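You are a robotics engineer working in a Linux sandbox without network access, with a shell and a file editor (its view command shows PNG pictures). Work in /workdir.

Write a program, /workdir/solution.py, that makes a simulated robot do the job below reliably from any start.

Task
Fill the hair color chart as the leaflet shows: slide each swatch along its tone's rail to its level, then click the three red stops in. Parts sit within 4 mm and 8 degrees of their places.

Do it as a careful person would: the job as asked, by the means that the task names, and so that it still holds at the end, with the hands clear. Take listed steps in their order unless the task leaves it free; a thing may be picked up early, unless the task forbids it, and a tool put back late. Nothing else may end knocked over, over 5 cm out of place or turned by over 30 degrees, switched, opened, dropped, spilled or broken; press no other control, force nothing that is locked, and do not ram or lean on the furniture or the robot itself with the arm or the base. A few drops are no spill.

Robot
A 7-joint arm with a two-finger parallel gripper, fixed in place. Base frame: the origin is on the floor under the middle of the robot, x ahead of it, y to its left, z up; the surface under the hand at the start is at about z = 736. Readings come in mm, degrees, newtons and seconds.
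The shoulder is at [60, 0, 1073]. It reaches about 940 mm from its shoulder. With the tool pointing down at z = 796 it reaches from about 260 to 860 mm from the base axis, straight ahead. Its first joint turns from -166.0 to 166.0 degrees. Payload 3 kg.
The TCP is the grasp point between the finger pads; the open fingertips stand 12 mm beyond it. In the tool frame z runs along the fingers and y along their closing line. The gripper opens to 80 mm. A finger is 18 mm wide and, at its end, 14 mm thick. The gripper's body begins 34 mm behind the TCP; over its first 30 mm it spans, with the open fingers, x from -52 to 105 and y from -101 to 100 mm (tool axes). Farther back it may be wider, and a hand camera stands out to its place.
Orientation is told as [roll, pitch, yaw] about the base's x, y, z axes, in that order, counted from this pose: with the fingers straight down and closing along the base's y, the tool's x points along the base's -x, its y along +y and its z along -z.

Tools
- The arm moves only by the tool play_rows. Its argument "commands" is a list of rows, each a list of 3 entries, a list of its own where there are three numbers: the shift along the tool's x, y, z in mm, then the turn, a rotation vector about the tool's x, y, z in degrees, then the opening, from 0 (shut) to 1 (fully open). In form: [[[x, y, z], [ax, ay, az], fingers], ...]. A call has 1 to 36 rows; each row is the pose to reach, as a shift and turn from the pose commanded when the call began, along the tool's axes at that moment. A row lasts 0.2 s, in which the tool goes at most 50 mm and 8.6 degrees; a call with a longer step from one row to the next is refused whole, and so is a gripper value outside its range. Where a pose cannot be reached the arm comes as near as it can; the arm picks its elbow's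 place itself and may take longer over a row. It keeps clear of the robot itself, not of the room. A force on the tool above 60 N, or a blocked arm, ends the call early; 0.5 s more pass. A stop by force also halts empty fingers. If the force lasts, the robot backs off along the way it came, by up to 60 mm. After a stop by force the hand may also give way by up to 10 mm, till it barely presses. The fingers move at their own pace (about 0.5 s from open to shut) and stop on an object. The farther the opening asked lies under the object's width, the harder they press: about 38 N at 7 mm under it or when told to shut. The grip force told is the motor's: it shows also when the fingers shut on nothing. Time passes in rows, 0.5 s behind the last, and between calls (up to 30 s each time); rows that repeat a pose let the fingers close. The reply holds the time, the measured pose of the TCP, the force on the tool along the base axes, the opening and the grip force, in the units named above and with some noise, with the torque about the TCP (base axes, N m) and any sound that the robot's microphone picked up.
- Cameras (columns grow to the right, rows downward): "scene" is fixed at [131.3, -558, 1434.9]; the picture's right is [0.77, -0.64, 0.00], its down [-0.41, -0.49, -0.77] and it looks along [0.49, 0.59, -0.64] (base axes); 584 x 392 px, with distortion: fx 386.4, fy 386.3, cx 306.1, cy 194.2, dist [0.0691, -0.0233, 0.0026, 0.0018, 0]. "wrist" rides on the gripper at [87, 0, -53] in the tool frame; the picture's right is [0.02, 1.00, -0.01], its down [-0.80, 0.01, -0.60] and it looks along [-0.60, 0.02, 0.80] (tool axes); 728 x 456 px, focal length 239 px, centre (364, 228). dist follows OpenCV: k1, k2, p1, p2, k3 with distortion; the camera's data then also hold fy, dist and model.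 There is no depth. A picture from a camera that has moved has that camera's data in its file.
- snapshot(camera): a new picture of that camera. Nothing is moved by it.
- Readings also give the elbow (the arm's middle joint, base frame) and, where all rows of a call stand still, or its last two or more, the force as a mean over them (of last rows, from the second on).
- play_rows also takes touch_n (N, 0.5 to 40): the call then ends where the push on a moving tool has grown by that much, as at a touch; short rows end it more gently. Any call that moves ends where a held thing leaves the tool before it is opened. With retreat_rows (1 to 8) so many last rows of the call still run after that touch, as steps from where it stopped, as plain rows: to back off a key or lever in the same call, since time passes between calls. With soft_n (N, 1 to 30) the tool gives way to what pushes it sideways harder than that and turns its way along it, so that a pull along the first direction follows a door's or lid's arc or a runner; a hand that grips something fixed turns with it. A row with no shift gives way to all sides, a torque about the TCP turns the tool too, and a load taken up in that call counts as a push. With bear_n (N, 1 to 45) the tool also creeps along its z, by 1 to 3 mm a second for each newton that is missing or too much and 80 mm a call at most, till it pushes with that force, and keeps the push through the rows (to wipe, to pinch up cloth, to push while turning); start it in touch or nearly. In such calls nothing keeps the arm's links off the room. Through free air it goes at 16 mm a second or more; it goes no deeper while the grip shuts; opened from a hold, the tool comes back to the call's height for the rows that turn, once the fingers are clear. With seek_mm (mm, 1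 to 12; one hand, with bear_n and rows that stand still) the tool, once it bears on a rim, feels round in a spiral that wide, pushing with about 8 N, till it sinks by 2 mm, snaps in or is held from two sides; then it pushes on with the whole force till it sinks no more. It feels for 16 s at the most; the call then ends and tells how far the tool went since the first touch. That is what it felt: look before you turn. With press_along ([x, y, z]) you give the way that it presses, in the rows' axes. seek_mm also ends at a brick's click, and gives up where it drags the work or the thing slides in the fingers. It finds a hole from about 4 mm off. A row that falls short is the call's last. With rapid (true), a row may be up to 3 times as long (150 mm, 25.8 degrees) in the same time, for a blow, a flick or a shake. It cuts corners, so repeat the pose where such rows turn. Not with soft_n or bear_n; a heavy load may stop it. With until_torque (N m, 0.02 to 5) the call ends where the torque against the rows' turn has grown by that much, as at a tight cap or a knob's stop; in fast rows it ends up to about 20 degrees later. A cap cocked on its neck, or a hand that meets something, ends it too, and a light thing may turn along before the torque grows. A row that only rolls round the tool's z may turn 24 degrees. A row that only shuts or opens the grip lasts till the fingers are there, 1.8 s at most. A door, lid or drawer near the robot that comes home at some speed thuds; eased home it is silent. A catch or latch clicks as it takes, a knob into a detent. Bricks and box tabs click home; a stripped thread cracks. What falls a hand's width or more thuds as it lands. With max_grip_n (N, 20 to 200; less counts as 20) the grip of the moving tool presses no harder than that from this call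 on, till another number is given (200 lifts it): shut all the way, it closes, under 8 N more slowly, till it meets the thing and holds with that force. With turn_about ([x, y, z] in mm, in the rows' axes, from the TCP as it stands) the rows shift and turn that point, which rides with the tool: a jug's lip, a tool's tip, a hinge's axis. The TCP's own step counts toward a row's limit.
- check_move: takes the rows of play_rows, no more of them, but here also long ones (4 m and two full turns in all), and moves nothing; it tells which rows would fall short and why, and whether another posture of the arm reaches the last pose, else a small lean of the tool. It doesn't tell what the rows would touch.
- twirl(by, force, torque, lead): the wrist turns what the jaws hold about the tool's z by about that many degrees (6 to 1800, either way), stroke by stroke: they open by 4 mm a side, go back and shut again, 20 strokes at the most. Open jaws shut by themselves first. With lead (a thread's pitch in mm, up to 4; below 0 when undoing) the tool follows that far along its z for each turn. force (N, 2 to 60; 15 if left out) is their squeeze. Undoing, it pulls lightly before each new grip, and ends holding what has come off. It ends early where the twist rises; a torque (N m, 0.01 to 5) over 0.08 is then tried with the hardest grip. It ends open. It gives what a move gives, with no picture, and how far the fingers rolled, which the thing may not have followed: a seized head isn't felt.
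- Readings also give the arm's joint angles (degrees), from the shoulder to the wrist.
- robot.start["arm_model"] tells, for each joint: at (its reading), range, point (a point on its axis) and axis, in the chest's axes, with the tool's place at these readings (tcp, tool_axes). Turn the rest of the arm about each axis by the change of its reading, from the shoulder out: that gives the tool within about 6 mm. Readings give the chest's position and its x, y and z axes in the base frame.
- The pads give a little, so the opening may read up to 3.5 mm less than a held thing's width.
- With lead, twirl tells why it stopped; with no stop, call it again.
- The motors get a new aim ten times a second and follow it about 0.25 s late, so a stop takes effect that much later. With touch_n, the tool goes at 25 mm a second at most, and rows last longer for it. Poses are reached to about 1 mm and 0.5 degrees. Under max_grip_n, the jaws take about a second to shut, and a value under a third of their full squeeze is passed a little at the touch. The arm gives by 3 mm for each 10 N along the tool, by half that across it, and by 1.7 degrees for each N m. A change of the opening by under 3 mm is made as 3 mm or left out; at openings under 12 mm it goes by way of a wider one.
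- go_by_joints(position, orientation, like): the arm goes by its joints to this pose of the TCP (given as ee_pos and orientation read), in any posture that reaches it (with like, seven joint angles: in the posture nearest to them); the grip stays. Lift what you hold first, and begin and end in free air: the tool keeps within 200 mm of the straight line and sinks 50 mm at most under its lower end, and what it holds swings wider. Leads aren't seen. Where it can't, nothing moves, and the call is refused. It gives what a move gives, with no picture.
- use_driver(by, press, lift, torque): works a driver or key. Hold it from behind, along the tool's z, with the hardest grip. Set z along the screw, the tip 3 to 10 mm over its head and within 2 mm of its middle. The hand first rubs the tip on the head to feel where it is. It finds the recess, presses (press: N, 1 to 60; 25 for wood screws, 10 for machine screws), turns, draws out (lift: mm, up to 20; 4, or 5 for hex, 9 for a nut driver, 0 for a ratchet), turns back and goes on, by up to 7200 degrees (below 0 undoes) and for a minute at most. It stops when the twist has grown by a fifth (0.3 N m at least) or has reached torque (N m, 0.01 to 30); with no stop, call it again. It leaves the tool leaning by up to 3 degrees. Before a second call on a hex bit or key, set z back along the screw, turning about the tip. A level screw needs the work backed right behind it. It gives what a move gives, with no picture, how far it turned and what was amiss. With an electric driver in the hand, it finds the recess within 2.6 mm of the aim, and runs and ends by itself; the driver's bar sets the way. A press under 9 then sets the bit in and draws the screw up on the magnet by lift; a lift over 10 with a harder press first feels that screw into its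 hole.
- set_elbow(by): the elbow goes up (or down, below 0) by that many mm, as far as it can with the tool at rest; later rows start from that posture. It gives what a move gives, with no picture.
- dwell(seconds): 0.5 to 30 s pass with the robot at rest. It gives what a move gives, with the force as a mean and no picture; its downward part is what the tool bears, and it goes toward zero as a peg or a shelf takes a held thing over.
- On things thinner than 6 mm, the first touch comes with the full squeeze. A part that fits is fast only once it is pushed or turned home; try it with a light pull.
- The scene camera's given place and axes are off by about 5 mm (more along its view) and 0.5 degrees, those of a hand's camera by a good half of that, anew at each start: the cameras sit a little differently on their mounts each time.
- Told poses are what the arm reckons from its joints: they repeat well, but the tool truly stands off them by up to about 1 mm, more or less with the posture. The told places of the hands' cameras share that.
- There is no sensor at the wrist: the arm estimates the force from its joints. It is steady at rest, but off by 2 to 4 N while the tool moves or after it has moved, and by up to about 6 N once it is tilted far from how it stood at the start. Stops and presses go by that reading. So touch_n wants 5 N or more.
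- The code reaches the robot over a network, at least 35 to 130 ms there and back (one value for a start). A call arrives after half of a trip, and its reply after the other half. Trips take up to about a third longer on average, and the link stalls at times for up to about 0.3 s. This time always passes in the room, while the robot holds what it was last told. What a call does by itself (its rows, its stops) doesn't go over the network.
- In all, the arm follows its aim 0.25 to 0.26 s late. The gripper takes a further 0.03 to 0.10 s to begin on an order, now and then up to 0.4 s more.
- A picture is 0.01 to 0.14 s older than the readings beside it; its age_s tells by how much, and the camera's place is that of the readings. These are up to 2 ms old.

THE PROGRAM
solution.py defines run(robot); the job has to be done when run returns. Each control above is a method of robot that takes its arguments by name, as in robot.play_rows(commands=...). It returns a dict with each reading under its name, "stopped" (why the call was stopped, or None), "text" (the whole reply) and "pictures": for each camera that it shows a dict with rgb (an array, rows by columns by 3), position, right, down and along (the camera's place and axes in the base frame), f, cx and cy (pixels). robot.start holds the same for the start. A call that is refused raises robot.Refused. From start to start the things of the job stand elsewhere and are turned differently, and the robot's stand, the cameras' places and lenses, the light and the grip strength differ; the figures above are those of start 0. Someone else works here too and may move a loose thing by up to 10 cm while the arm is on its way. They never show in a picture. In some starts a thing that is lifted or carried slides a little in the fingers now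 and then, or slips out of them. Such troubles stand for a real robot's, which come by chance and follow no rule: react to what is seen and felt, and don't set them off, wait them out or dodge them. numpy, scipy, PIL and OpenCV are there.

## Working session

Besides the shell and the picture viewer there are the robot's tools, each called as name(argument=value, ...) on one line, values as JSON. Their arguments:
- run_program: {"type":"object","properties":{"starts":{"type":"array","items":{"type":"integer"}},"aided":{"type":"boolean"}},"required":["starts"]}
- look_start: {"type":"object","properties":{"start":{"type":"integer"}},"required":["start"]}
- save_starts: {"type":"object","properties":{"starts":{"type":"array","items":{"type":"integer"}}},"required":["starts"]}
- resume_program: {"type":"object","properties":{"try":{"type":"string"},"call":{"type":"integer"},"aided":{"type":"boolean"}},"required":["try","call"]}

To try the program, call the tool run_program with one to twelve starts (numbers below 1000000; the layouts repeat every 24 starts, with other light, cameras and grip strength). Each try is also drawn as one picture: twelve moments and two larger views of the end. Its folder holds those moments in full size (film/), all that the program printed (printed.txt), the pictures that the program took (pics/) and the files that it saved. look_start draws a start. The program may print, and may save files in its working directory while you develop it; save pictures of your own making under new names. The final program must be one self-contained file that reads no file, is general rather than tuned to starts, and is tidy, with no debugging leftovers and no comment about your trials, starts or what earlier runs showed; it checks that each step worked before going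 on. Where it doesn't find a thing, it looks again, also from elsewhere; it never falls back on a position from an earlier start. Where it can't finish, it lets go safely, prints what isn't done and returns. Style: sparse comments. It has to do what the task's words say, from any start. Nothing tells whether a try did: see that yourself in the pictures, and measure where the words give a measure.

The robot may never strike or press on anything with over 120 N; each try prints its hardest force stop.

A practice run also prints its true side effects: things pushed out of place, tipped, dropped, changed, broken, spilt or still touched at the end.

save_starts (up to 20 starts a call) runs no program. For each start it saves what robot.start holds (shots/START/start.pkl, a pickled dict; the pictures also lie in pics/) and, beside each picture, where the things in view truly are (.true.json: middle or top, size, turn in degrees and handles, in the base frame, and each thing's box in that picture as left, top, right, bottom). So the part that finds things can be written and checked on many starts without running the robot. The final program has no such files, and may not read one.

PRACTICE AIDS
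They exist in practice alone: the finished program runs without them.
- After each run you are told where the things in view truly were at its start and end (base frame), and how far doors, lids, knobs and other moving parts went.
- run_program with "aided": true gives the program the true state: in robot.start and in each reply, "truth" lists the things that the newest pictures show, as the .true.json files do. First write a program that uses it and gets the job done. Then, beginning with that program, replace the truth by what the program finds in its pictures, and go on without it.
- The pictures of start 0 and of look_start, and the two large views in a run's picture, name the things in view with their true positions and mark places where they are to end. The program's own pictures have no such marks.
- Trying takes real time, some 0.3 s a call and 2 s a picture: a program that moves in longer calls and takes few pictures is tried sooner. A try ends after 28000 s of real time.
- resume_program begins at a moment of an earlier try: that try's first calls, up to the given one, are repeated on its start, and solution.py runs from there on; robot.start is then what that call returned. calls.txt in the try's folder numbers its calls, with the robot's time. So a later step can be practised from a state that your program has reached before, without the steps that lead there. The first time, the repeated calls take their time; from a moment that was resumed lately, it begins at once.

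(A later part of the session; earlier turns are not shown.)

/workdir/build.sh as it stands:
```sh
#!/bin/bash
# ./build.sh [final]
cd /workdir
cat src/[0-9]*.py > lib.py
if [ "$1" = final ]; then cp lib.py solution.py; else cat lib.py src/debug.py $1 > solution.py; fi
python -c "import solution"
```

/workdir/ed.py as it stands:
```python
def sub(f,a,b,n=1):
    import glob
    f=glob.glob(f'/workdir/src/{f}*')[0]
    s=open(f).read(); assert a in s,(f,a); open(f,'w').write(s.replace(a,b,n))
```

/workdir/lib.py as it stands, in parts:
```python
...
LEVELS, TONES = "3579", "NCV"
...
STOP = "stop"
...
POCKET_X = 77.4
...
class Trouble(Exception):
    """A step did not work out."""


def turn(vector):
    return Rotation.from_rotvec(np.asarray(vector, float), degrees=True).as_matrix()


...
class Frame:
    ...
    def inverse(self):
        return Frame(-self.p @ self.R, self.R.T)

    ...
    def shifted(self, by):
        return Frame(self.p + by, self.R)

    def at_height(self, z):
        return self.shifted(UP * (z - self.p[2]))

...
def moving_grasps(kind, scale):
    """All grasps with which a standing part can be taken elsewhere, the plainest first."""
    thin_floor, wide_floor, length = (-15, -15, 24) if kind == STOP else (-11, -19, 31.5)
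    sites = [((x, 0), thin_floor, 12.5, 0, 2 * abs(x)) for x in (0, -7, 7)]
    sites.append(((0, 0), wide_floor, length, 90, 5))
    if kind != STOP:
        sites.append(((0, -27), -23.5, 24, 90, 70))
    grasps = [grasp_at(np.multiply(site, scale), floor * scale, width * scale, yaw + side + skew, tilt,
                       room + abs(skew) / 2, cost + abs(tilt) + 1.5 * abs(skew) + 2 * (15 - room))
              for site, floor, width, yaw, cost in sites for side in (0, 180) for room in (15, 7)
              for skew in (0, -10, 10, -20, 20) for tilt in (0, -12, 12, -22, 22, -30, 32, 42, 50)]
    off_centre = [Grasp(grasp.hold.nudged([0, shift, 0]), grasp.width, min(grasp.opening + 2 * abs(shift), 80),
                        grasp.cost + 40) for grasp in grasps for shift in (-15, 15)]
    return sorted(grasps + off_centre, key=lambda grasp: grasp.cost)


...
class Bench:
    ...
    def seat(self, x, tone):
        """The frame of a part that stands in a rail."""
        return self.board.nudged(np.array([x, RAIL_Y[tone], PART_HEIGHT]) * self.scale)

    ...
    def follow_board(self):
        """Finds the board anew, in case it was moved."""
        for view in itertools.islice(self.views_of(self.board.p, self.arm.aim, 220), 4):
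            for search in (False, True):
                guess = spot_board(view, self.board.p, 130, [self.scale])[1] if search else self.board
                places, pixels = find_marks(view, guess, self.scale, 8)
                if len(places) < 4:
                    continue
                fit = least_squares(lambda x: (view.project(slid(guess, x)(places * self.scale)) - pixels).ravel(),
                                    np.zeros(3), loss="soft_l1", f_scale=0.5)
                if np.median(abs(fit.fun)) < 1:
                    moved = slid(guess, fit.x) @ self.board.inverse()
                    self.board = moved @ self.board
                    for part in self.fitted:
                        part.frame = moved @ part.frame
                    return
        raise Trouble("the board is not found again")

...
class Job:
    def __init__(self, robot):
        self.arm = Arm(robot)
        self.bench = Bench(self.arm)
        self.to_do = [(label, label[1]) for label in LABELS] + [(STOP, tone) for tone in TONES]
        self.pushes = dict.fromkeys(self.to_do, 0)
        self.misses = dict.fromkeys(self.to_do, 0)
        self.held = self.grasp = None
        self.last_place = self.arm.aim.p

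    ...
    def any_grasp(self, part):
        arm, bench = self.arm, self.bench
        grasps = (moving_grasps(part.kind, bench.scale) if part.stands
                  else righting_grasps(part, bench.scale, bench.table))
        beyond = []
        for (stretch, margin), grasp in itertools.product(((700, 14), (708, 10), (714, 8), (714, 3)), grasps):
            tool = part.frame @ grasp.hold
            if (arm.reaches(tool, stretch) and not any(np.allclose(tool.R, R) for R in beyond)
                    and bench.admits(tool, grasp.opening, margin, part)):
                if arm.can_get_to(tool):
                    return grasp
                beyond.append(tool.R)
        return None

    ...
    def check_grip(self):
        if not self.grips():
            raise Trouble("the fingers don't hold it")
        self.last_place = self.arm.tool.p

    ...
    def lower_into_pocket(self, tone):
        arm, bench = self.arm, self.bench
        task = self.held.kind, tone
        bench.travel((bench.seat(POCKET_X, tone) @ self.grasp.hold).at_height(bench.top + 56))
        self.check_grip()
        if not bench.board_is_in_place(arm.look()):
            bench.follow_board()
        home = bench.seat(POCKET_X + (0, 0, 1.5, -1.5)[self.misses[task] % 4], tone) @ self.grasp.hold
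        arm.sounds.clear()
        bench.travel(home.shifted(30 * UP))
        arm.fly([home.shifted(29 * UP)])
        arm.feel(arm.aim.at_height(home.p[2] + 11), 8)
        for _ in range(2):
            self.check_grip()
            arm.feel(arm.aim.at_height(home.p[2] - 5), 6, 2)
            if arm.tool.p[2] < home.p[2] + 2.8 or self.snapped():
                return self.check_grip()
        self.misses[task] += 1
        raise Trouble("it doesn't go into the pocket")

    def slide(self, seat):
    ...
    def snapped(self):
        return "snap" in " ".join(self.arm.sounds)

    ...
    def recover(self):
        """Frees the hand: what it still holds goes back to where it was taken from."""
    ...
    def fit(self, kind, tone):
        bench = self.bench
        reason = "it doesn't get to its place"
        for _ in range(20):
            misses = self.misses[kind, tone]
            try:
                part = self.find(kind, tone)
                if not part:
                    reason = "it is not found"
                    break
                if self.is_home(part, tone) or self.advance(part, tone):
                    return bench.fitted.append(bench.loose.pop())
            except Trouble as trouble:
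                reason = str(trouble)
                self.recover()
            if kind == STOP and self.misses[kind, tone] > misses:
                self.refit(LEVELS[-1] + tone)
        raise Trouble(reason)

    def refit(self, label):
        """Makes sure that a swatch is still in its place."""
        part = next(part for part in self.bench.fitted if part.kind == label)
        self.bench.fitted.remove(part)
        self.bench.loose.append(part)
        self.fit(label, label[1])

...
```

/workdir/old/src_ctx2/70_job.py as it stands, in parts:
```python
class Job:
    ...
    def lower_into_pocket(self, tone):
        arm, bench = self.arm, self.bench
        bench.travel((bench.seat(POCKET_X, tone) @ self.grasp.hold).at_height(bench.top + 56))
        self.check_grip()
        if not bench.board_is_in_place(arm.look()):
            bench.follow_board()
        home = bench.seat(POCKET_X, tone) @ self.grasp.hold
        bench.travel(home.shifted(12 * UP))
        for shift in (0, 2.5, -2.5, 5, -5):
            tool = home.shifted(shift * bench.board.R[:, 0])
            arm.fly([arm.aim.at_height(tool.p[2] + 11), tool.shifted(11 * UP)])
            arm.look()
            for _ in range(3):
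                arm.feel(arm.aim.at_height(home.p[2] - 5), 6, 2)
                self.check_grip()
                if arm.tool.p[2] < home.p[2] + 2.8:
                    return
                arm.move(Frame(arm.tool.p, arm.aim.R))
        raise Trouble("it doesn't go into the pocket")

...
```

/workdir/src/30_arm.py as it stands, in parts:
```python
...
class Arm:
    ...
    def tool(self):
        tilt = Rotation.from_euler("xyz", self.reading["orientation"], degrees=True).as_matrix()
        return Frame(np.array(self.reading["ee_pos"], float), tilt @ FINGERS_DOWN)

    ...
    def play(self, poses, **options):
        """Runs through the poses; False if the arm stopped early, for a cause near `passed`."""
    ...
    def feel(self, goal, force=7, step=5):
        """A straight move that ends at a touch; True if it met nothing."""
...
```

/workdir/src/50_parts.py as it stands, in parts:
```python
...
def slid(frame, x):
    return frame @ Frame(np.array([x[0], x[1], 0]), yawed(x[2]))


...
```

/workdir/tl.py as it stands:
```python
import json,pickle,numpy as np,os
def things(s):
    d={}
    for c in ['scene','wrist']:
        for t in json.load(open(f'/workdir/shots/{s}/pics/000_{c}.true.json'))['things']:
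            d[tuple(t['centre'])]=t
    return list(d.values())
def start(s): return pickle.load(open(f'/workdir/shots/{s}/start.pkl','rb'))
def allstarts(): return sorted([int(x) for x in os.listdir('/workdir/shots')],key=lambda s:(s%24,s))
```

```bash
cd /workdir && python - <<'E'
from ed import sub
sub('58','''    sites = [((x, 0), thin_floor, 12.5, 0, 2 * abs(x)) for x in (0, -7, 7)]
    sites.append(((0, 0), wide_floor, length, 90, 5))
    if kind != STOP:
        sites.append(((0, -27), -23.5, 24, 90, 70))
''','''    sites = [((x, 0), thin_floor, 12.5, 0, 30, 2 * abs(x)) for x in (0, -7, 7)]
    sites.append(((0, 0), wide_floor, length, 90, 20, 5))
    if kind != STOP:
        sites.append(((0, -27), -23.5, 24, 90, 40, 70))
''')
sub('58','''              for site, floor, width, yaw, cost in sites for side in (0, 180) for room in (15, 7)
              for skew in (0, -10, 10, -20, 20) for tilt in (0, -12, 12, -22, 22, -30, 32, 42, 50)]''',
'''              for site, floor, width, yaw, play, cost in sites for side in (0, 180) for room in (15, 7)
              for skew in range(-play, play + 1, 10) for tilt in (0, -12, 12, -22, 22, -30, 32, 42, 50)]''')
sub('58','cost + abs(tilt) + 1.5 * abs(skew) + 2 * (15 - room))','cost + abs(tilt) + abs(skew) + skew ** 2 / 30 + 2 * (15 - room))')
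sub('70','''        beyond = []
        for (stretch, margin), grasp in itertools.product(((700, 14), (708, 10), (714, 8), (714, 3)), grasps):
''','''        options = [(grasp.cost + risk, grasp, stretch, margin) for grasp in grasps
                   for stretch, margin, risk in ((700, 14, 0), (708, 10, 40), (714, 8, 90), (714, 3, 160))]
        beyond = []
        for _, grasp, stretch, margin in sorted(options, key=lambda option: option[0]):
''')
sub('60','''                if np.median(abs(fit.fun)) < 1:
                    moved = slid(guess, fit.x) @ self.board.inverse()
                    self.board = moved @ self.board
                    for part in self.fitted:
                        part.frame = moved @ part.frame
                    return
''','''                if np.median(abs(fit.fun)) > 1:
                    continue
                if search or max(abs(fit.x) * [1, 1, 3]) > 0.8:
                    moved = slid(guess, fit.x) @ self.board.inverse()
                    self.board = moved @ self.board
                    for part in self.fitted:
                        part.frame = moved @ part.frame
                return
''')
sub('70','''        task = self.held.kind, tone
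''','')
sub('70','''        home = bench.seat(POCKET_X + (0, 0, 1.5, -1.5)[self.misses[task] % 4], tone) @ self.grasp.hold
''','''        home = bench.seat(POCKET_X, tone) @ self.grasp.hold
''')
sub('70','''        for _ in range(2):
            self.check_grip()
            arm.feel(arm.aim.at_height(home.p[2] - 5), 6, 2)
            if arm.tool.p[2] < home.p[2] + 2.8 or self.snapped():
                return self.check_grip()
        self.misses[task] += 1
        raise Trouble("it doesn't go into the pocket")
''','''        centred = arm.aim
        for shift in (0, 0, 1.2, -1.2, 2.4, -2.4):
            if shift:
                raised = arm.aim.at_height(arm.tool.p[2] + 5)
                arm.play([raised] + [centred.shifted(shift * bench.board.R[:, 0]).at_height(raised.p[2])] * 2)
            self.check_grip()
            arm.feel(arm.aim.at_height(home.p[2] - 5), 6, 2)
            if arm.tool.p[2] < home.p[2] + 2.8 or self.snapped():
                return self.check_grip()
        raise Blocked("it doesn't go into the pocket")
''')
sub('70','''        self.misses = dict.fromkeys(self.to_do, 0)
''','')
sub('70','''            misses = self.misses[kind, tone]
''','')
sub('70','''                self.recover()
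            if kind == STOP and self.misses[kind, tone] > misses:
                self.refit(LEVELS[-1] + tone)
''','''                self.recover()
                if kind == STOP and isinstance(trouble, Blocked):
                    self.refit(LEVELS[-1] + tone)
''')
sub('10','''    """A step did not work out."""
''','''    """A step did not work out."""


class Blocked(Trouble):
    """Something keeps a part out of its pocket."""
''')
E
./build.sh; timeout 550 python t15.py | grep -e ' 8[6-9][0-9] ' -e '^0\.' -e '^1\.'; cat src/50_parts.py
```

```text
018_10 884 [  7. 118.]   77   88   64   68   47  152   69   64
018_19 860 [46. 83.]  133   55   83  153   55  120   55   63
018_4 864 [-98.  31.]   44   97  125  112   42   47   47   80
018_7 878 [-146.  254.]   56   69   55  116  145   56   55   50
016_1 878 [-41.  80.]   37   79  129   57   56   56   97   64
015_17 886 [-36.  35.]  120  --1s   56  193  193   68  128  117
015_19 860 [46. 84.]  128  117  133  213  124  213   83   55
0.9972826086956522 368
@dataclass(eq=False)
class Part:
    kind: str
    frame: Frame
    score: float = 0.0

    @property
    def stands(self):
        return angle(self.frame.R[:, 2], UP) < 6

    def distance(self, points, scale):
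        local = self.frame.local(points)
        return np.min([box_distance(local, box) for box in boxes_of(self.kind, scale)], 0)

    def agrees(self, other, slack):
        twist = min(norm(rotvec(self.frame.R.T @ other.frame.R @ yawed(spin))) for spin in spins_of(self.kind))
        return self.kind == other.kind and norm(self.frame.p - other.frame.p) < slack and twist < 3 * slack


def boxes_of(kind, scale):
    return (STOP_BOXES if kind == STOP else SWATCH_BOXES) * scale


def spins_of(kind):
    """The turns that leave a standing part as it is."""
    return (0, 180) if kind == STOP else (0,)


TOP_HALF = (13, 5.4)


@lru_cache(maxsize=None)
def top_labels(pitch, softness):
    """The twelve labels as they look on a swatch's top, each as one row."""
    pictures = [ink(label_glyphs(label, -0.25, 0.1, 9.55), (0, 0), TOP_HALF, pitch) for label in LABELS]
    return standardized(np.array([blur(picture, softness / pitch).ravel() for picture in pictures]))


def label_scores(view, frame, scale, softness=0.5):
    seen = view.sample(view.gray, frame(raster(*TOP_HALF, 0.5) * scale))
    return top_labels(0.5, softness) @ standardized(seen.ravel())


def read_swatch(view, guess, scale, yaws=range(0, 360, 10), slack=4):
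    """Finds and reads a swatch's label near a guess of its frame."""
    field = raster(TOP_HALF[0] + slack, TOP_HALF[1] + slack, 1.0) * scale
    frames = [guess.nudged([0, 0, 0], [0, 0, yaw]) for yaw in yaws]
    seen = np.array([blur(view.sample(view.gray, frame(field)), 0.5) for frame in frames])
    windows = np.lib.stride_tricks.sliding_window_view(seen, raster(*TOP_HALF, 1.0).shape[:2], (1, 2))
    scores = (standardized(windows.reshape(*windows.shape[:3], -1)) @ top_labels(1.0, 0.8).T).max(-1)
    softness = round(float(np.clip(0.7 * view.pixel_size(guess.p), 0.4, 1.0)), 1)
    found = []
    for k in np.argsort(-scores.max((1, 2)))[:2]:
        row, column = np.unravel_index(scores[k].argmax(), scores[k].shape)
        frame = frames[k].nudged(np.array([column - slack, slack - row, 0]) * scale)
        if scores[k].max() > 0.6:
            def mismatch(x):
                return -label_scores(view, slid(frame, x), scale, softness).max()

            frame = slid(frame, descend(mismatch, [0, 0, 0], [0.5, 0.5, 3])[0])
        final = label_scores(view, frame, scale, softness)
        found.append(Part(LABELS[final.argmax()], frame, final.max()))
    return max(found, key=lambda part: part.score)


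def slid(frame, x):
    return frame @ Frame(np.array([x[0], x[1], 0]), yawed(x[2]))


def redness(view, white):
    r, g, b = np.moveaxis(view.rgb / np.float32(white), -1, 0)
    return blur(np.minimum(r - 2 * g + b, 1.5 * (r - b)) / (r + g + b + 20), 0.6)


def ramp(values, start, length):
    return np.clip((values - start) / length, 0, 1)


def coverage(view, points, pixels, grown=0.0):
    """How far each pixel lies within the outline of a convex body: from 0 to 1."""
    hull = cv2.convexHull(view.project(points).astype(np.float32))[:, 0]
    sides = unit(np.roll(hull, -1, 0) - hull)
    normals = sides[:, ::-1] * np.float32([1, -1])
    outside = (normals @ pixels.T - (normals * hull).sum(1)[:, None]).max(0)
    return np.clip(0.5 + (grown - outside) / 2, 0, 1)


def pixels_around(view, points, margin):
    region = np.zeros(view.gray.shape, np.uint8)
    view.paint(region, points, 1)
    rows, columns = np.nonzero(cv2.dilate(region, np.ones((2 * margin + 1,) * 2)) * view.clear)
    return np.float32([columns, rows]).T, (rows, columns)


def stop_outline(view, frame, scale, pixels):
    rounding = 1.2
    grown = (rounding - 0.2) * view.focal[0] / max(view.camera.local(frame.p)[2], 20)
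    cores = boxes_of(STOP, scale) + [[rounding], [-rounding]]
    return np.maximum(*[coverage(view, frame(corners(box)), pixels, grown) for box in cores])


def fit_stop(view, red, guess, scale):
    """Fits a standing stop's outline to the red in the picture."""
    pixels, where = pixels_around(view, guess(corners([[-19, -19, -26], [19, 19, 0]]) * scale), 3)
    if len(pixels) < 100:
        return Part(STOP, guess)
    seen = standardized(ramp(red[where], np.percentile(red[where], 30) + 0.06, 0.14))

    def mismatch(x):
        return -standardized(stop_outline(view, slid(guess, x), scale, pixels)) @ seen

    x, cost = descend(mismatch, min(([0, 0, yaw] for yaw in (0, 45, 90, 135)), key=mismatch), [2, 2, 15], 0.1)
    return Part(STOP, slid(guess, x), -cost)


def peaks(image, floor, spacing, most):
    rows, columns = np.nonzero((image > floor) & (image == ndimage.maximum_filter(image, spacing)))
    order = np.argsort(-image[rows, columns])[:most]
    return rows[order], columns[order]


def spot_parts(view, top, scale, white, wanted):
    """The parts that stand with their tops at this height, at the places that `wanted` accepts."""
    field = Frame(view.camera.p, yawed(heading(view.camera.R[:, 1]))).at_height(top)
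    field = field(raster(220, 300, 1.0) + [70, 0, 0])
    shown = cv2.erode(view.sample(view.clear, field), np.ones((13, 13))) > 0.99
    shown &= wanted(field.reshape(-1, 3)).reshape(shown.shape)
    colours = view.sample(view.rgb, field) / np.float32(white)
    paper = cv2.morphologyEx(colours, cv2.MORPH_CLOSE, np.ones((5, 5)))
    pale = paper.min(2) > 0.72 * paper.max(2)
    strokes = (paper - colours).mean(2) / (paper.mean(2) + 30)
    parts = [read_swatch(view, Frame(p, np.eye(3)), scale)
             for p in field[peaks(blur(strokes * pale * shown, 4), 0.025, 11, 30)]]
    parts = [part for part in parts if part.score > 0.78]
    red = redness(view, white)
    field = field - UP * 15 * scale
    for p in field[peaks(blur(view.sample(ramp(red, 0.12, 0.2), field), 8) * shown, 0.5, 25, 8)]:
        stop = fit_stop(view, red, Frame(p, np.eye(3)).at_height(top), scale)
        if stop.score > 0.85:
            parts.append(stop)
    return [part for part in parts if view.shows(part.frame(raster(12, 6, 6)))]


def paper_white(view, board, scale):
    """The colour cast of the hand's camera, from the board."""
    points = board(raster(100, 110, 5).reshape(-1, 3) * scale)
    colour = np.median(view.sample(view.rgb, points)[view.sample(view.clear, points) > 0.99], 0)
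    return colour / colour.mean()
```

```bash
cd /workdir && cat runs/018_start0/printed.txt | cut -c1-300; ls runs/018_start0/film | head -30; ls runs/018_start0/pics | head -6
```

```text
The chart is filled and its three stops are in.
calls 469 real 761 troubles [] {'advance': 17, 'move_aside': 2, 'survey': 1, 'follow_board': 3}
dx -0 -0 -0 0 0 0 -0 1 0 0 -0 0 1 1 1
00_0s.png
01_35s.png
02_57s.png
03_98s.png
04_125s.png
05_179s.png
06_234s.png
07_322s.png
08_397s.png
09_549s.png
10_643s.png
11_694s.png
000_scene.json
000_scene.png
000_wrist.json
000_wrist.png
002_wrist.json
002_wrist.png
```

run_program(starts=[107,108,109,110,111,112,113,114,118,119], aided=false)

```text
start 107: the program ran to its end; ended at 841 s after 554 calls; force stops 0; side effects: none; picture: runs/020_start107/film.png
truly, at the start (base frame, mm): color chart board middle [581.0, 155.0, 744.0], turned -177.0 degrees; hair swatch middle [376.0, 356.0, 745.0], turned -173.0 degrees; hair swatch middle [578.0, -31.0, 745.0], turned -108.0 degrees; hair swatch middle [436.0, 16.0, 745.0], turned 148.0 degrees; hair swatch middle [782.0, 417.0, 745.0], turned -161.0 degrees; hair swatch middle [637.0, -273.0, 745.0], turned 130.0 degrees; hair swatch middle [656.0, 373.0, 745.0], turned -88.0 degrees; hair swatch middle [508.0, 384.0, 745.0], turned 58.0 degrees; hair swatch middle [716.0, -168.0, 745.0], turned -179.0 degrees; hair swatch middle [488.0, -216.0, 745.0], turned 12.0 degrees; hair swatch middle [664.0, 549.0, 745.0], turned -69.0 degrees; hair swatch middle [586.0, -153.0, 745.0], turned 177.0 degrees; hair swatch middle [796.0, 301.0, 745.0], turned -68.0 degrees; rail stop middle [689.0, -93.0, 745.0], turned 145.0 degrees; rail stop middle [461.0, 530.0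, 745.0], turned -48.0 degrees; rail stop middle [691.0, -18.0, 745.0], turned 103.0 degrees
truly, at the end (base frame, mm): color chart board middle [581.0, 155.0, 744.0], turned -177.0 degrees; hair swatch middle [634.0, 98.0, 757.0], turned -177.0 degrees; hair swatch middle [630.0, 167.0, 757.0], turned -177.0 degrees; hair swatch middle [626.0, 236.0, 757.0], turned -177.0 degrees; hair swatch middle [603.0, 96.0, 757.0], turned -177.0 degrees; hair swatch middle [599.0, 166.0, 757.0], turned -177.0 degrees; hair swatch middle [595.0, 234.0, 757.0], turned -177.0 degrees; hair swatch middle [573.0, 95.0, 757.0], turned -177.0 degrees; hair swatch middle [569.0, 163.0, 757.0], turned -177.0 degrees; hair swatch middle [565.0, 233.0, 757.0], turned -177.0 degrees; hair swatch middle [543.0, 93.0, 757.0], turned -177.0 degrees; hair swatch middle [539.0, 161.0, 757.0], turned -177.0 degrees; hair swatch middle [535.0, 230.0, 757.0], turned -177.0 degrees; rail stop middle [508.0, 139.0, 757.0], turned -177.0 degrees; rail stop middle [504.0, 208.0, 757.0], turned 3.0 degrees; rail stop middle [512.0, 70.0, 757.0], turned -176.0 degrees
The chart is filled and its three stops are in.
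calls 554 real 938 troubles ["338 it doesn't go into the pocket", "468 it doesn't go into the pocket"] {'advance': 20, 'move_aside': 3, 'survey': 1, 'follow_board': 2}

start 108: the program ran to its end; ended at 605 s after 436 calls; force stops 0; side effects: none; picture: runs/020_start108/film.png
truly, at the start (base frame, mm): color chart board middle [560.0, 128.0, 757.0], turned -94.0 degrees; hair swatch middle [367.0, 326.0, 758.0], turned -67.0 degrees; hair swatch middle [657.0, -89.0, 758.0], turned -72.0 degrees; hair swatch middle [750.0, -250.0, 758.0], turned -75.0 degrees; hair swatch middle [555.0, -48.0, 758.0], turned -119.0 degrees; hair swatch middle [703.0, 404.0, 758.0], turned 85.0 degrees; hair swatch middle [420.0, -114.0, 758.0], turned -112.0 degrees; hair swatch middle [630.0, 514.0, 758.0], turned -10.0 degrees; hair swatch middle [432.0, 454.0, 758.0], turned -96.0 degrees; hair swatch middle [567.0, 597.0, 758.0], turned 57.0 degrees; hair swatch middle [651.0, -185.0, 758.0], turned -12.0 degrees; hair swatch middle [512.0, -209.0, 758.0], turned -121.0 degrees; hair swatch middle [621.0, 354.0, 758.0], turned -126.0 degrees; rail stop middle [442.0, -40.0, 758.0], turned 51.0 degrees; rail stop middle [569.0, 414.0, 758.0], turned 4.0 degrees; rail stop middle [576.0, -137.0, 758.0], turned -119.0 degrees
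truly, at the end (base frame, mm): color chart board middle [560.0, 130.0, 757.0], turned -94.0 degrees; hair swatch middle [622.0, 173.0, 769.0], turned -94.0 degrees; hair swatch middle [555.0, 178.0, 769.0], turned -94.0 degrees; hair swatch middle [487.0, 183.0, 769.0], turned -94.0 degrees; hair swatch middle [621.0, 144.0, 769.0], turned -94.0 degrees; hair swatch middle [552.0, 148.0, 769.0], turned -94.0 degrees; hair swatch middle [485.0, 153.0, 769.0], turned -94.0 degrees; hair swatch middle [618.0, 114.0, 769.0], turned -94.0 degrees; hair swatch middle [551.0, 119.0, 769.0], turned -94.0 degrees; hair swatch middle [484.0, 123.0, 769.0], turned -94.0 degrees; hair swatch middle [616.0, 85.0, 769.0], turned -94.0 degrees; hair swatch middle [548.0, 89.0, 769.0], turned -94.0 degrees; hair swatch middle [481.0, 94.0, 769.0], turned -94.0 degrees; rail stop middle [634.0, 53.0, 769.0], turned 86.0 degrees; rail stop middle [499.0, 62.0, 769.0], turned -94.0 degrees; rail stop middle [566.0, 57.0, 769.0], turned 86.0 degrees
The chart is filled and its three stops are in.
calls 436 real 678 troubles [] {'advance': 15, 'survey': 1, 'follow_board': 2}

start 109: the program ran to its end; ended at 772 s after 475 calls; force stops 0; side effects: none; picture: runs/020_start109/film.png
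truly, at the start (base frame, mm): color chart board middle [659.0, -67.0, 748.0], turned -102.0 degrees; hair swatch middle [556.0, 385.0, 749.0], turned 166.0 degrees; hair swatch middle [673.0, -326.0, 749.0], turned 150.0 degrees; hair swatch middle [395.0, 258.0, 749.0], turned -124.0 degrees; hair swatch middle [449.0, -122.0, 749.0], turned -148.0 degrees; hair swatch middle [669.0, -245.0, 749.0], turned -89.0 degrees; hair swatch middle [711.0, 437.0, 749.0], turned 169.0 degrees; hair swatch middle [608.0, 194.0, 749.0], turned 72.0 degrees; hair swatch middle [492.0, -335.0, 749.0], turned -158.0 degrees; hair swatch middle [630.0, -445.0, 749.0], turned 27.0 degrees; hair swatch middle [443.0, -48.0, 749.0], turned -96.0 degrees; hair swatch middle [350.0, -159.0, 749.0], turned 125.0 degrees; hair swatch middle [820.0, 319.0, 749.0], turned 16.0 degrees; rail stop middle [604.0, -260.0, 749.0], turned -11.0 degrees; rail stop middle [812.0, 176.0, 749.0], turned 114.0 degrees; rail stop middle [796.0, -381.0, 749.0], turned -29.0 degrees
truly, at the end (base frame, mm): color chart board middle [659.0, -66.0, 748.0], turned -102.0 degrees; hair swatch middle [731.0, -29.0, 761.0], turned -102.0 degrees; hair swatch middle [660.0, -14.0, 761.0], turned -102.0 degrees; hair swatch middle [590.0, 1.0, 761.0], turned -102.0 degrees; hair swatch middle [724.0, -60.0, 761.0], turned -102.0 degrees; hair swatch middle [654.0, -45.0, 761.0], turned -102.0 degrees; hair swatch middle [584.0, -30.0, 761.0], turned -102.0 degrees; hair swatch middle [717.0, -90.0, 761.0], turned -102.0 degrees; hair swatch middle [647.0, -76.0, 761.0], turned -102.0 degrees; hair swatch middle [577.0, -61.0, 761.0], turned -102.0 degrees; hair swatch middle [711.0, -121.0, 761.0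], turned -102.0 degrees; hair swatch middle [640.0, -107.0, 761.0], turned -102.0 degrees; hair swatch middle [571.0, -92.0, 761.0], turned -102.0 degrees; rail stop middle [725.0, -158.0, 761.0], turned -102.0 degrees; rail stop middle [584.0, -128.0, 761.0], turned -102.0 degrees; rail stop middle [655.0, -143.0, 761.0], turned 78.0 degrees
The chart is filled and its three stops are in.
calls 475 real 827 troubles [] {'advance': 17, 'move_aside': 2, 'survey': 1, 'follow_board': 2}

start 110: the program ran to its end; ended at 667 s after 446 calls; force stops 0; side effects: none; picture: runs/020_start110/film.png
truly, at the start (base frame, mm): color chart board middle [440.0, 504.0, 745.0], turned -44.0 degrees; hair swatch middle [620.0, 310.0, 746.0], turned -133.0 degrees; hair swatch middle [79.0, 555.0, 746.0], turned 144.0 degrees; hair swatch middle [676.0, 427.0, 746.0], turned -59.0 degrees; hair swatch middle [512.0, 355.0, 746.0], turned 164.0 degrees; hair swatch middle [299.0, 251.0, 746.0], turned -30.0 degrees; hair swatch middle [701.0, 173.0, 746.0], turned -90.0 degrees; hair swatch middle [484.0, 191.0, 746.0], turned 130.0 degrees; hair swatch middle [118.0, 640.0, 746.0], turned -147.0 degrees; hair swatch middle [254.0, 397.0, 746.0], turned -112.0 degrees; hair swatch middle [275.0, 616.0, 746.0], turned 135.0 degrees; hair swatch middle [347.0, 328.0, 746.0], turned 22.0 degrees; hair swatch middle [185.0, 693.0, 746.0], turned -43.0 degrees; rail stop middle [600.0, 86.0, 746.0], turned -46.0 degrees; rail stop middle [354.0, 716.0, 746.0], turned 16.0 degrees; rail stop middle [571.0, 409.0, 746.0], turned 166.0 degrees
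truly, at the end (base frame, mm): color chart board middle [440.0, 504.0, 745.0], turned -44.0 degrees; hair swatch middle [446.0, 580.0, 757.0], turned -44.0 degrees; hair swatch middle [399.0, 531.0, 757.0], turned -44.0 degrees; hair swatch middle [352.0, 482.0, 757.0], turned -44.0 degrees; hair swatch middle [467.0, 559.0, 757.0], turned -44.0 degrees; hair swatch middle [420.0, 510.0, 757.0], turned -44.0 degrees; hair swatch middle [373.0, 462.0, 757.0], turned -44.0 degrees; hair swatch middle [488.0, 539.0, 757.0], turned -44.0 degrees; hair swatch middle [441.0, 490.0, 757.0], turned -44.0 degrees; hair swatch middle [394.0, 441.0, 757.0], turned -44.0 degrees; hair swatch middle [510.0, 518.0, 757.0], turned -44.0 degrees; hair swatch middle [463.0, 469.0, 757.0], turned -45.0 degrees; hair swatch middle [416.0, 421.0, 757.0], turned -45.0 degrees; rail stop middle [452.0, 414.0, 757.0], turned 136.0 degrees; rail stop middle [499.0, 462.0, 757.0], turned 136.0 degrees; rail stop middle [546.0, 511.0, 757.0], turned -44.0 degrees
The chart is filled and its three stops are in.
calls 446 real 731 troubles [] {'advance': 16, 'move_aside': 1, 'survey': 1, 'follow_board': 3}

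start 111: the program ran to its end; ended at 1004 s after 628 calls; force stops 0; side effects: none; picture: runs/020_start111/film.png
truly, at the start (base frame, mm): color chart board middle [644.0, 196.0, 752.0], turned -82.0 degrees; hair swatch middle [727.0, 437.0, 753.0], turned 9.0 degrees; hair swatch middle [607.0, 358.0, 753.0], turned 74.0 degrees; hair swatch middle [522.0, -170.0, 753.0], turned 27.0 degrees; hair swatch middle [618.0, 560.0, 753.0], turned 147.0 degrees; hair swatch middle [345.0, 524.0, 753.0], turned 64.0 degrees; hair swatch middle [382.0, 418.0, 753.0], turned 10.0 degrees; hair swatch middle [762.0, -151.0, 753.0], turned 81.0 degrees; hair swatch middle [589.0, 17.0, 753.0], turned 8.0 degrees; hair swatch middle [558.0, 410.0, 753.0], turned -24.0 degrees; hair swatch middle [590.0, -71.0, 753.0], turned 92.0 degrees; hair swatch middle [631.0, -305.0, 753.0], turned -23.0 degrees; hair swatch middle [861.0, -113.0, 753.0], turned -5.0 degrees; rail stop middle [423.0, 81.0, 753.0], turned 77.0 degrees; rail stop middle [452.0, 550.0, 753.0], turned 161.0 degrees; rail stop middle [715.0, -39.0, 753.0], turned -7.0 degrees
truly, at the end (base frame, mm): color chart board middle [644.0, 196.0, 752.0], turned -82.0 degrees; hair swatch middle [696.0, 253.0, 764.0], turned -82.0 degrees; hair swatch middle [628.0, 244.0, 764.0], turned -82.0 degrees; hair swatch middle [560.0, 234.0, 764.0], turned -82.0 degrees; hair swatch middle [701.0, 223.0, 764.0], turned -82.0 degrees; hair swatch middle [632.0, 214.0, 764.0], turned -82.0 degrees; hair swatch middle [564.0, 204.0, 764.0], turned -82.0 degrees; hair swatch middle [704.0, 193.0, 764.0], turned -82.0 degrees; hair swatch middle [637.0, 184.0, 764.0], turned -82.0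 degrees; hair swatch middle [568.0, 174.0, 764.0], turned -82.0 degrees; hair swatch middle [709.0, 164.0, 764.0], turned -82.0 degrees; hair swatch middle [641.0, 154.0, 764.0], turned -83.0 degrees; hair swatch middle [573.0, 144.0, 764.0], turned -82.0 degrees; rail stop middle [734.0, 135.0, 764.0], turned 98.0 degrees; rail stop middle [597.0, 115.0, 764.0], turned 98.0 degrees; rail stop middle [666.0, 125.0, 764.0], turned -82.0 degrees
The chart is filled and its three stops are in.
calls 628 real 1052 troubles ["119 the fingers don't hold it", '267 the arm was stopped on its way', "388 it doesn't go into the pocket", "417 it doesn't go into the pocket"] {'advance': 22, 'move_aside': 3, 'survey': 1, 'look_around': 3, 'find_fallen': 2, 'follow_board': 5, 'untwist': 1}

start 112: the program ran to its end; ended at 697 s after 469 calls; force stops 0; side effects: none; picture: runs/020_start112/film.png
truly, at the start (base frame, mm): color chart board middle [655.0, -14.0, 761.0], turned -98.0 degrees; hair swatch middle [454.0, -235.0, 762.0], turned -33.0 degrees; hair swatch middle [628.0, -303.0, 762.0], turned -98.0 degrees; hair swatch middle [597.0, -505.0, 762.0], turned 162.0 degrees; hair swatch middle [456.0, 441.0, 762.0], turned 100.0 degrees; hair swatch middle [454.0, 6.0, 762.0], turned 61.0 degrees; hair swatch middle [511.0, 186.0, 762.0], turned -155.0 degrees; hair swatch middle [748.0, 244.0, 762.0], turned -176.0 degrees; hair swatch middle [448.0, 140.0, 762.0], turned -101.0 degrees; hair swatch middle [534.0, -232.0, 762.0], turned 12.0 degrees; hair swatch middle [333.0, -333.0, 762.0], turned 112.0 degrees; hair swatch middle [641.0, 217.0, 762.0], turned 115.0 degrees; hair swatch middle [664.0, -212.0, 762.0], turned 1.0 degrees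; rail stop middle [485.0, -352.0, 762.0], turned -101.0 degrees; rail stop middle [451.0, 266.0, 762.0], turned 49.0 degrees; rail stop middle [714.0, -264.0, 762.0], turned 112.0 degrees
truly, at the end (base frame, mm): color chart board middle [654.0, -14.0, 761.0], turned -98.0 degrees; hair swatch middle [724.0, 29.0, 775.0], turned -98.0 degrees; hair swatch middle [652.0, 39.0, 775.0], turned -98.0 degrees; hair swatch middle [580.0, 49.0, 775.0], turned -98.0 degrees; hair swatch middle [720.0, -3.0, 775.0], turned -98.0 degrees; hair swatch middle [648.0, 7.0, 775.0], turned -98.0 degrees; hair swatch middle [575.0, 17.0, 775.0], turned -98.0 degrees; hair swatch middle [716.0, -35.0, 775.0], turned -98.0 degrees; hair swatch middle [644.0, -25.0, 775.0], turned -98.0 degrees; hair swatch middle [571.0, -15.0, 775.0], turned -98.0 degrees; hair swatch middle [711.0, -67.0, 775.0], turned -98.0 degrees; hair swatch middle [639.0, -57.0, 775.0], turned -98.0 degrees; hair swatch middle [566.0, -47.0, 775.0], turned -98.0 degrees; rail stop middle [656.0, -93.0, 775.0], turned 82.0 degrees; rail stop middle [583.0, -83.0, 775.0], turned -98.0 degrees; rail stop middle [729.0, -103.0, 775.0], turned -98.0 degrees
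The chart is filled and its three stops are in.
calls 469 real 767 troubles ['391 the arm was stopped on its way', "424 the fingers don't hold it"] {'advance': 18, 'move_aside': 1, 'survey': 1, 'look_around': 2, 'follow_board': 3}

start 113: the program ran to its end; ended at 835 s after 560 calls; force stops 0; side effects: none; picture: runs/020_start113/film.png
truly, at the start (base frame, mm): color chart board middle [475.0, 529.0, 750.0], turned -59.0 degrees; hair swatch middle [410.0, 719.0, 750.0], turned -173.0 degrees; hair swatch middle [619.0, 387.0, 750.0], turned -45.0 degrees; hair swatch middle [490.0, 252.0, 750.0], turned -41.0 degrees; hair swatch middle [535.0, 147.0, 750.0], turned 170.0 degrees; hair swatch middle [271.0, 815.0, 750.0], turned 32.0 degrees; hair swatch middle [364.0, 285.0, 750.0], turned 113.0 degrees; hair swatch middle [793.0, 246.0, 750.0], turned -80.0 degrees; hair swatch middle [90.0, 719.0, 750.0], turned -110.0 degrees; hair swatch middle [742.0, 113.0, 750.0], turned -94.0 degrees; hair swatch middle [265.0, 651.0, 750.0], turned 17.0 degrees; hair swatch middle [744.0, 349.0, 750.0], turned 146.0 degrees; hair swatch middle [411.0, 814.0, 750.0], turned -146.0 degrees; rail stop middle [569.0, 254.0, 750.0], turned 131.0 degrees; rail stop middle [196.0, 586.0, 750.0], turned -18.0 degrees; rail stop middle [624.0, 312.0, 750.0], turned 169.0 degrees
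truly, at the end (base frame, mm): color chart board middle [475.0, 530.0, 750.0], turned -59.0 degrees; hair swatch middle [502.0, 604.0, 762.0], turned -60.0 degrees; hair swatch middle [442.0, 568.0, 762.0], turned -60.0 degrees; hair swatch middle [382.0, 533.0, 762.0], turned -59.0 degrees; hair swatch middle [518.0, 577.0, 762.0], turned -60.0 degrees; hair swatch middle [458.0, 542.0, 762.0], turned -60.0 degrees; hair swatch middle [397.0, 506.0, 762.0], turned -60.0 degrees; hair swatch middle [533.0, 551.0, 762.0], turned -60.0 degrees; hair swatch middle [473.0, 515.0, 762.0], turned -60.0 degrees; hair swatch middle [412.0, 479.0, 762.0], turned -60.0 degrees; hair swatch middle [549.0, 524.0, 762.0], turned -59.0 degrees; hair swatch middle [489.0, 489.0, 762.0], turned -60.0 degrees; hair swatch middle [428.0, 453.0, 762.0], turned -60.0 degrees; rail stop middle [523.0, 471.0, 762.0], turned -59.0 degrees; rail stop middle [462.0, 436.0, 762.0], turned -60.0 degrees; rail stop middle [583.0, 507.0, 762.0], turned 120.0 degrees
The chart is filled and its three stops are in.
calls 560 real 896 troubles ["248 the fingers don't hold it"] {'advance': 21, 'move_aside': 6, 'survey': 1, 'look_around': 1, 'follow_board': 2}

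start 114: the program ran to its end; ended at 788 s after 513 calls; force stops 0; side effects: none; picture: runs/020_start114/film.png
truly, at the start (base frame, mm): color chart board middle [633.0, -33.0, 744.0], turned 3.0 degrees; hair swatch middle [357.0, -282.0, 745.0], turned -68.0 degrees; hair swatch middle [679.0, 250.0, 745.0], turned 128.0 degrees; hair swatch middle [658.0, -271.0, 745.0], turned -111.0 degrees; hair swatch middle [473.0, -242.0, 745.0], turned -4.0 degrees; hair swatch middle [630.0, 173.0, 745.0], turned 95.0 degrees; hair swatch middle [599.0, -355.0, 745.0], turned 5.0 degrees; hair swatch middle [753.0, -334.0, 745.0], turned -11.0 degrees; hair swatch middle [400.0, 403.0, 745.0], turned -83.0 degrees; hair swatch middle [442.0, 30.0, 745.0], turned -38.0 degrees; hair swatch middle [484.0, 274.0, 745.0], turned -86.0 degrees; hair swatch middle [671.0, 427.0, 745.0], turned 97.0 degrees; hair swatch middle [368.0, -143.0, 745.0], turned 177.0 degrees; rail stop middle [719.0, -228.0, 745.0], turned -163.0 degrees; rail stop middle [538.0, 241.0, 745.0], turned 34.0 degrees; rail stop middle [453.0, -130.0, 745.0], turned -86.0 degrees
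truly, at the end (base frame, mm): color chart board middle [632.0, -33.0, 744.0], turned 3.0 degrees; hair swatch middle [579.0, 26.0, 756.0], turned 3.0 degrees; hair swatch middle [582.0, -45.0, 756.0], turned 3.0 degrees; hair swatch middle [586.0, -114.0, 756.0], turned 3.0 degrees; hair swatch middle [610.0, 28.0, 756.0], turned 3.0 degrees; hair swatch middle [613.0, -43.0, 756.0], turned 3.0 degrees; hair swatch middle [617.0, -113.0, 756.0], turned 3.0 degrees; hair swatch middle [641.0, 29.0, 756.0], turned 3.0 degrees; hair swatch middle [644.0, -41.0, 756.0], turned 3.0 degrees; hair swatch middle [648.0, -112.0, 756.0], turned 3.0 degrees; hair swatch middle [671.0, 31.0, 756.0], turned 3.0 degrees; hair swatch middle [675.0, -40.0, 756.0], turned 2.0 degrees; hair swatch middle [678.0, -110.0, 756.0], turned 3.0 degrees; rail stop middle [706.0, -18.0, 756.0], turned 3.0 degrees; rail stop middle [710.0, -88.0, 756.0], turned -177.0 degrees; color chart leaflet middle [887.0, -81.0, 869.0], turned -89.0 degrees
The chart is filled and its three stops are in.
calls 513 real 865 troubles ["365 it doesn't go into the pocket", '380 the arm was stopped on its way', '451 the arm was stopped on its way'] {'advance': 18, 'survey': 1, 'look_around': 2, 'follow_board': 7, 'untwist': 1}

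start 118: the program ran to its end; ended at 836 s after 556 calls; force stops 0; side effects: none; picture: runs/020_start118/film.png
truly, at the start (base frame, mm): color chart board middle [458.0, 482.0, 754.0], turned -35.0 degrees; hair swatch middle [607.0, 236.0, 755.0], turned 4.0 degrees; hair swatch middle [328.0, 741.0, 755.0], turned -61.0 degrees; hair swatch middle [450.0, 180.0, 755.0], turned 91.0 degrees; hair swatch middle [144.0, 781.0, 755.0], turned 151.0 degrees; hair swatch middle [99.0, 452.0, 755.0], turned -93.0 degrees; hair swatch middle [261.0, 608.0, 755.0], turned -46.0 degrees; hair swatch middle [748.0, 398.0, 755.0], turned 107.0 degrees; hair swatch middle [44.0, 725.0, 755.0], turned 43.0 degrees; hair swatch middle [201.0, 397.0, 755.0], turned 111.0 degrees; hair swatch middle [729.0, 310.0, 755.0], turned -53.0 degrees; hair swatch middle [356.0, 320.0, 755.0], turned 167.0 degrees; hair swatch middle [874.0, 251.0, 755.0], turned 131.0 degrees; rail stop middle [516.0, 133.0, 755.0], turned 176.0 degrees; rail stop middle [287.0, 798.0, 755.0], turned 66.0 degrees; rail stop middle [563.0, 48.0, 755.0], turned 33.0 degrees
truly, at the end (base frame, mm): color chart board middle [457.0, 482.0, 754.0], turned -35.0 degrees; hair swatch middle [451.0, 565.0, 767.0], turned -35.0 degrees; hair swatch middle [409.0, 504.0, 767.0], turned -35.0 degrees; hair swatch middle [366.0, 443.0, 767.0], turned -35.0 degrees; hair swatch middle [477.0, 546.0, 767.0], turned -35.0 degrees; hair swatch middle [435.0, 485.0, 767.0], turned -35.0 degrees; hair swatch middle [393.0, 425.0, 767.0], turned -35.0 degrees; hair swatch middle [504.0, 527.0, 767.0], turned -35.0 degrees; hair swatch middle [462.0, 467.0, 767.0], turned -35.0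 degrees; hair swatch middle [419.0, 406.0, 767.0], turned -35.0 degrees; hair swatch middle [531.0, 509.0, 767.0], turned -36.0 degrees; hair swatch middle [488.0, 448.0, 767.0], turned -35.0 degrees; hair swatch middle [446.0, 388.0, 767.0], turned -35.0 degrees; rail stop middle [529.0, 447.0, 767.0], turned 145.0 degrees; rail stop middle [572.0, 508.0, 767.0], turned -35.0 degrees; rail stop middle [486.0, 386.0, 767.0], turned 145.0 degrees
The chart is filled and its three stops are in.
calls 556 real 932 troubles ["201 it doesn't go into the pocket", "467 it doesn't go into the pocket"] {'advance': 20, 'move_aside': 3, 'survey': 1, 'look_around': 1, 'follow_board': 4}

start 119: the program ran to its end; ended at 710 s after 479 calls; force stops 0; side effects: none; picture: runs/020_start119/film.png
truly, at the start (base frame, mm): color chart board middle [632.0, 85.0, 756.0], turned -96.0 degrees; hair swatch middle [721.0, 311.0, 757.0], turned 119.0 degrees; hair swatch middle [492.0, -236.0, 757.0], turned -69.0 degrees; hair swatch middle [641.0, 391.0, 757.0], turned -150.0 degrees; hair swatch middle [723.0, 381.0, 757.0], turned 147.0 degrees; hair swatch middle [406.0, 284.0, 757.0], turned 127.0 degrees; hair swatch middle [432.0, 468.0, 757.0], turned 82.0 degrees; hair swatch middle [669.0, -275.0, 757.0], turned 137.0 degrees; hair swatch middle [455.0, 219.0, 757.0], turned 104.0 degrees; hair swatch middle [483.0, -98.0, 757.0], turned 157.0 degrees; hair swatch middle [626.0, 290.0, 757.0], turned 154.0 degrees; hair swatch middle [671.0, -98.0, 757.0], turned -95.0 degrees; hair swatch middle [410.0, 70.0, 757.0], turned 1.0 degrees; rail stop middle [746.0, -98.0, 757.0], turned -48.0 degrees; rail stop middle [528.0, 442.0, 757.0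], turned -152.0 degrees; rail stop middle [649.0, -221.0, 757.0], turned 174.0 degrees
truly, at the end (base frame, mm): color chart board middle [632.0, 85.0, 756.0], turned -96.0 degrees; hair swatch middle [705.0, 133.0, 770.0], turned -96.0 degrees; hair swatch middle [627.0, 141.0, 770.0], turned -96.0 degrees; hair swatch middle [550.0, 149.0, 770.0], turned -96.0 degrees; hair swatch middle [702.0, 99.0, 770.0], turned -96.0 degrees; hair swatch middle [624.0, 107.0, 770.0], turned -96.0 degrees; hair swatch middle [546.0, 115.0, 770.0], turned -96.0 degrees; hair swatch middle [698.0, 65.0, 770.0], turned -96.0 degrees; hair swatch middle [621.0, 73.0, 770.0], turned -96.0 degrees; hair swatch middle [543.0, 81.0, 770.0], turned -96.0 degrees; hair swatch middle [695.0, 31.0, 770.0], turned -96.0 degrees; hair swatch middle [617.0, 39.0, 770.0], turned -96.0 degrees; hair swatch middle [539.0, 47.0, 770.0], turned -97.0 degrees; rail stop middle [714.0, -7.0, 770.0], turned 84.0 degrees; rail stop middle [558.0, 9.0, 770.0], turned 84.0 degrees; rail stop middle [636.0, 1.0, 770.0], turned 84.0 degrees
The chart is filled and its three stops are in.
calls 479 real 811 troubles ['78 the arm was stopped on its way'] {'advance': 17, 'survey': 1, 'look_around': 2, 'find_fallen': 1, 'follow_board': 4}
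```

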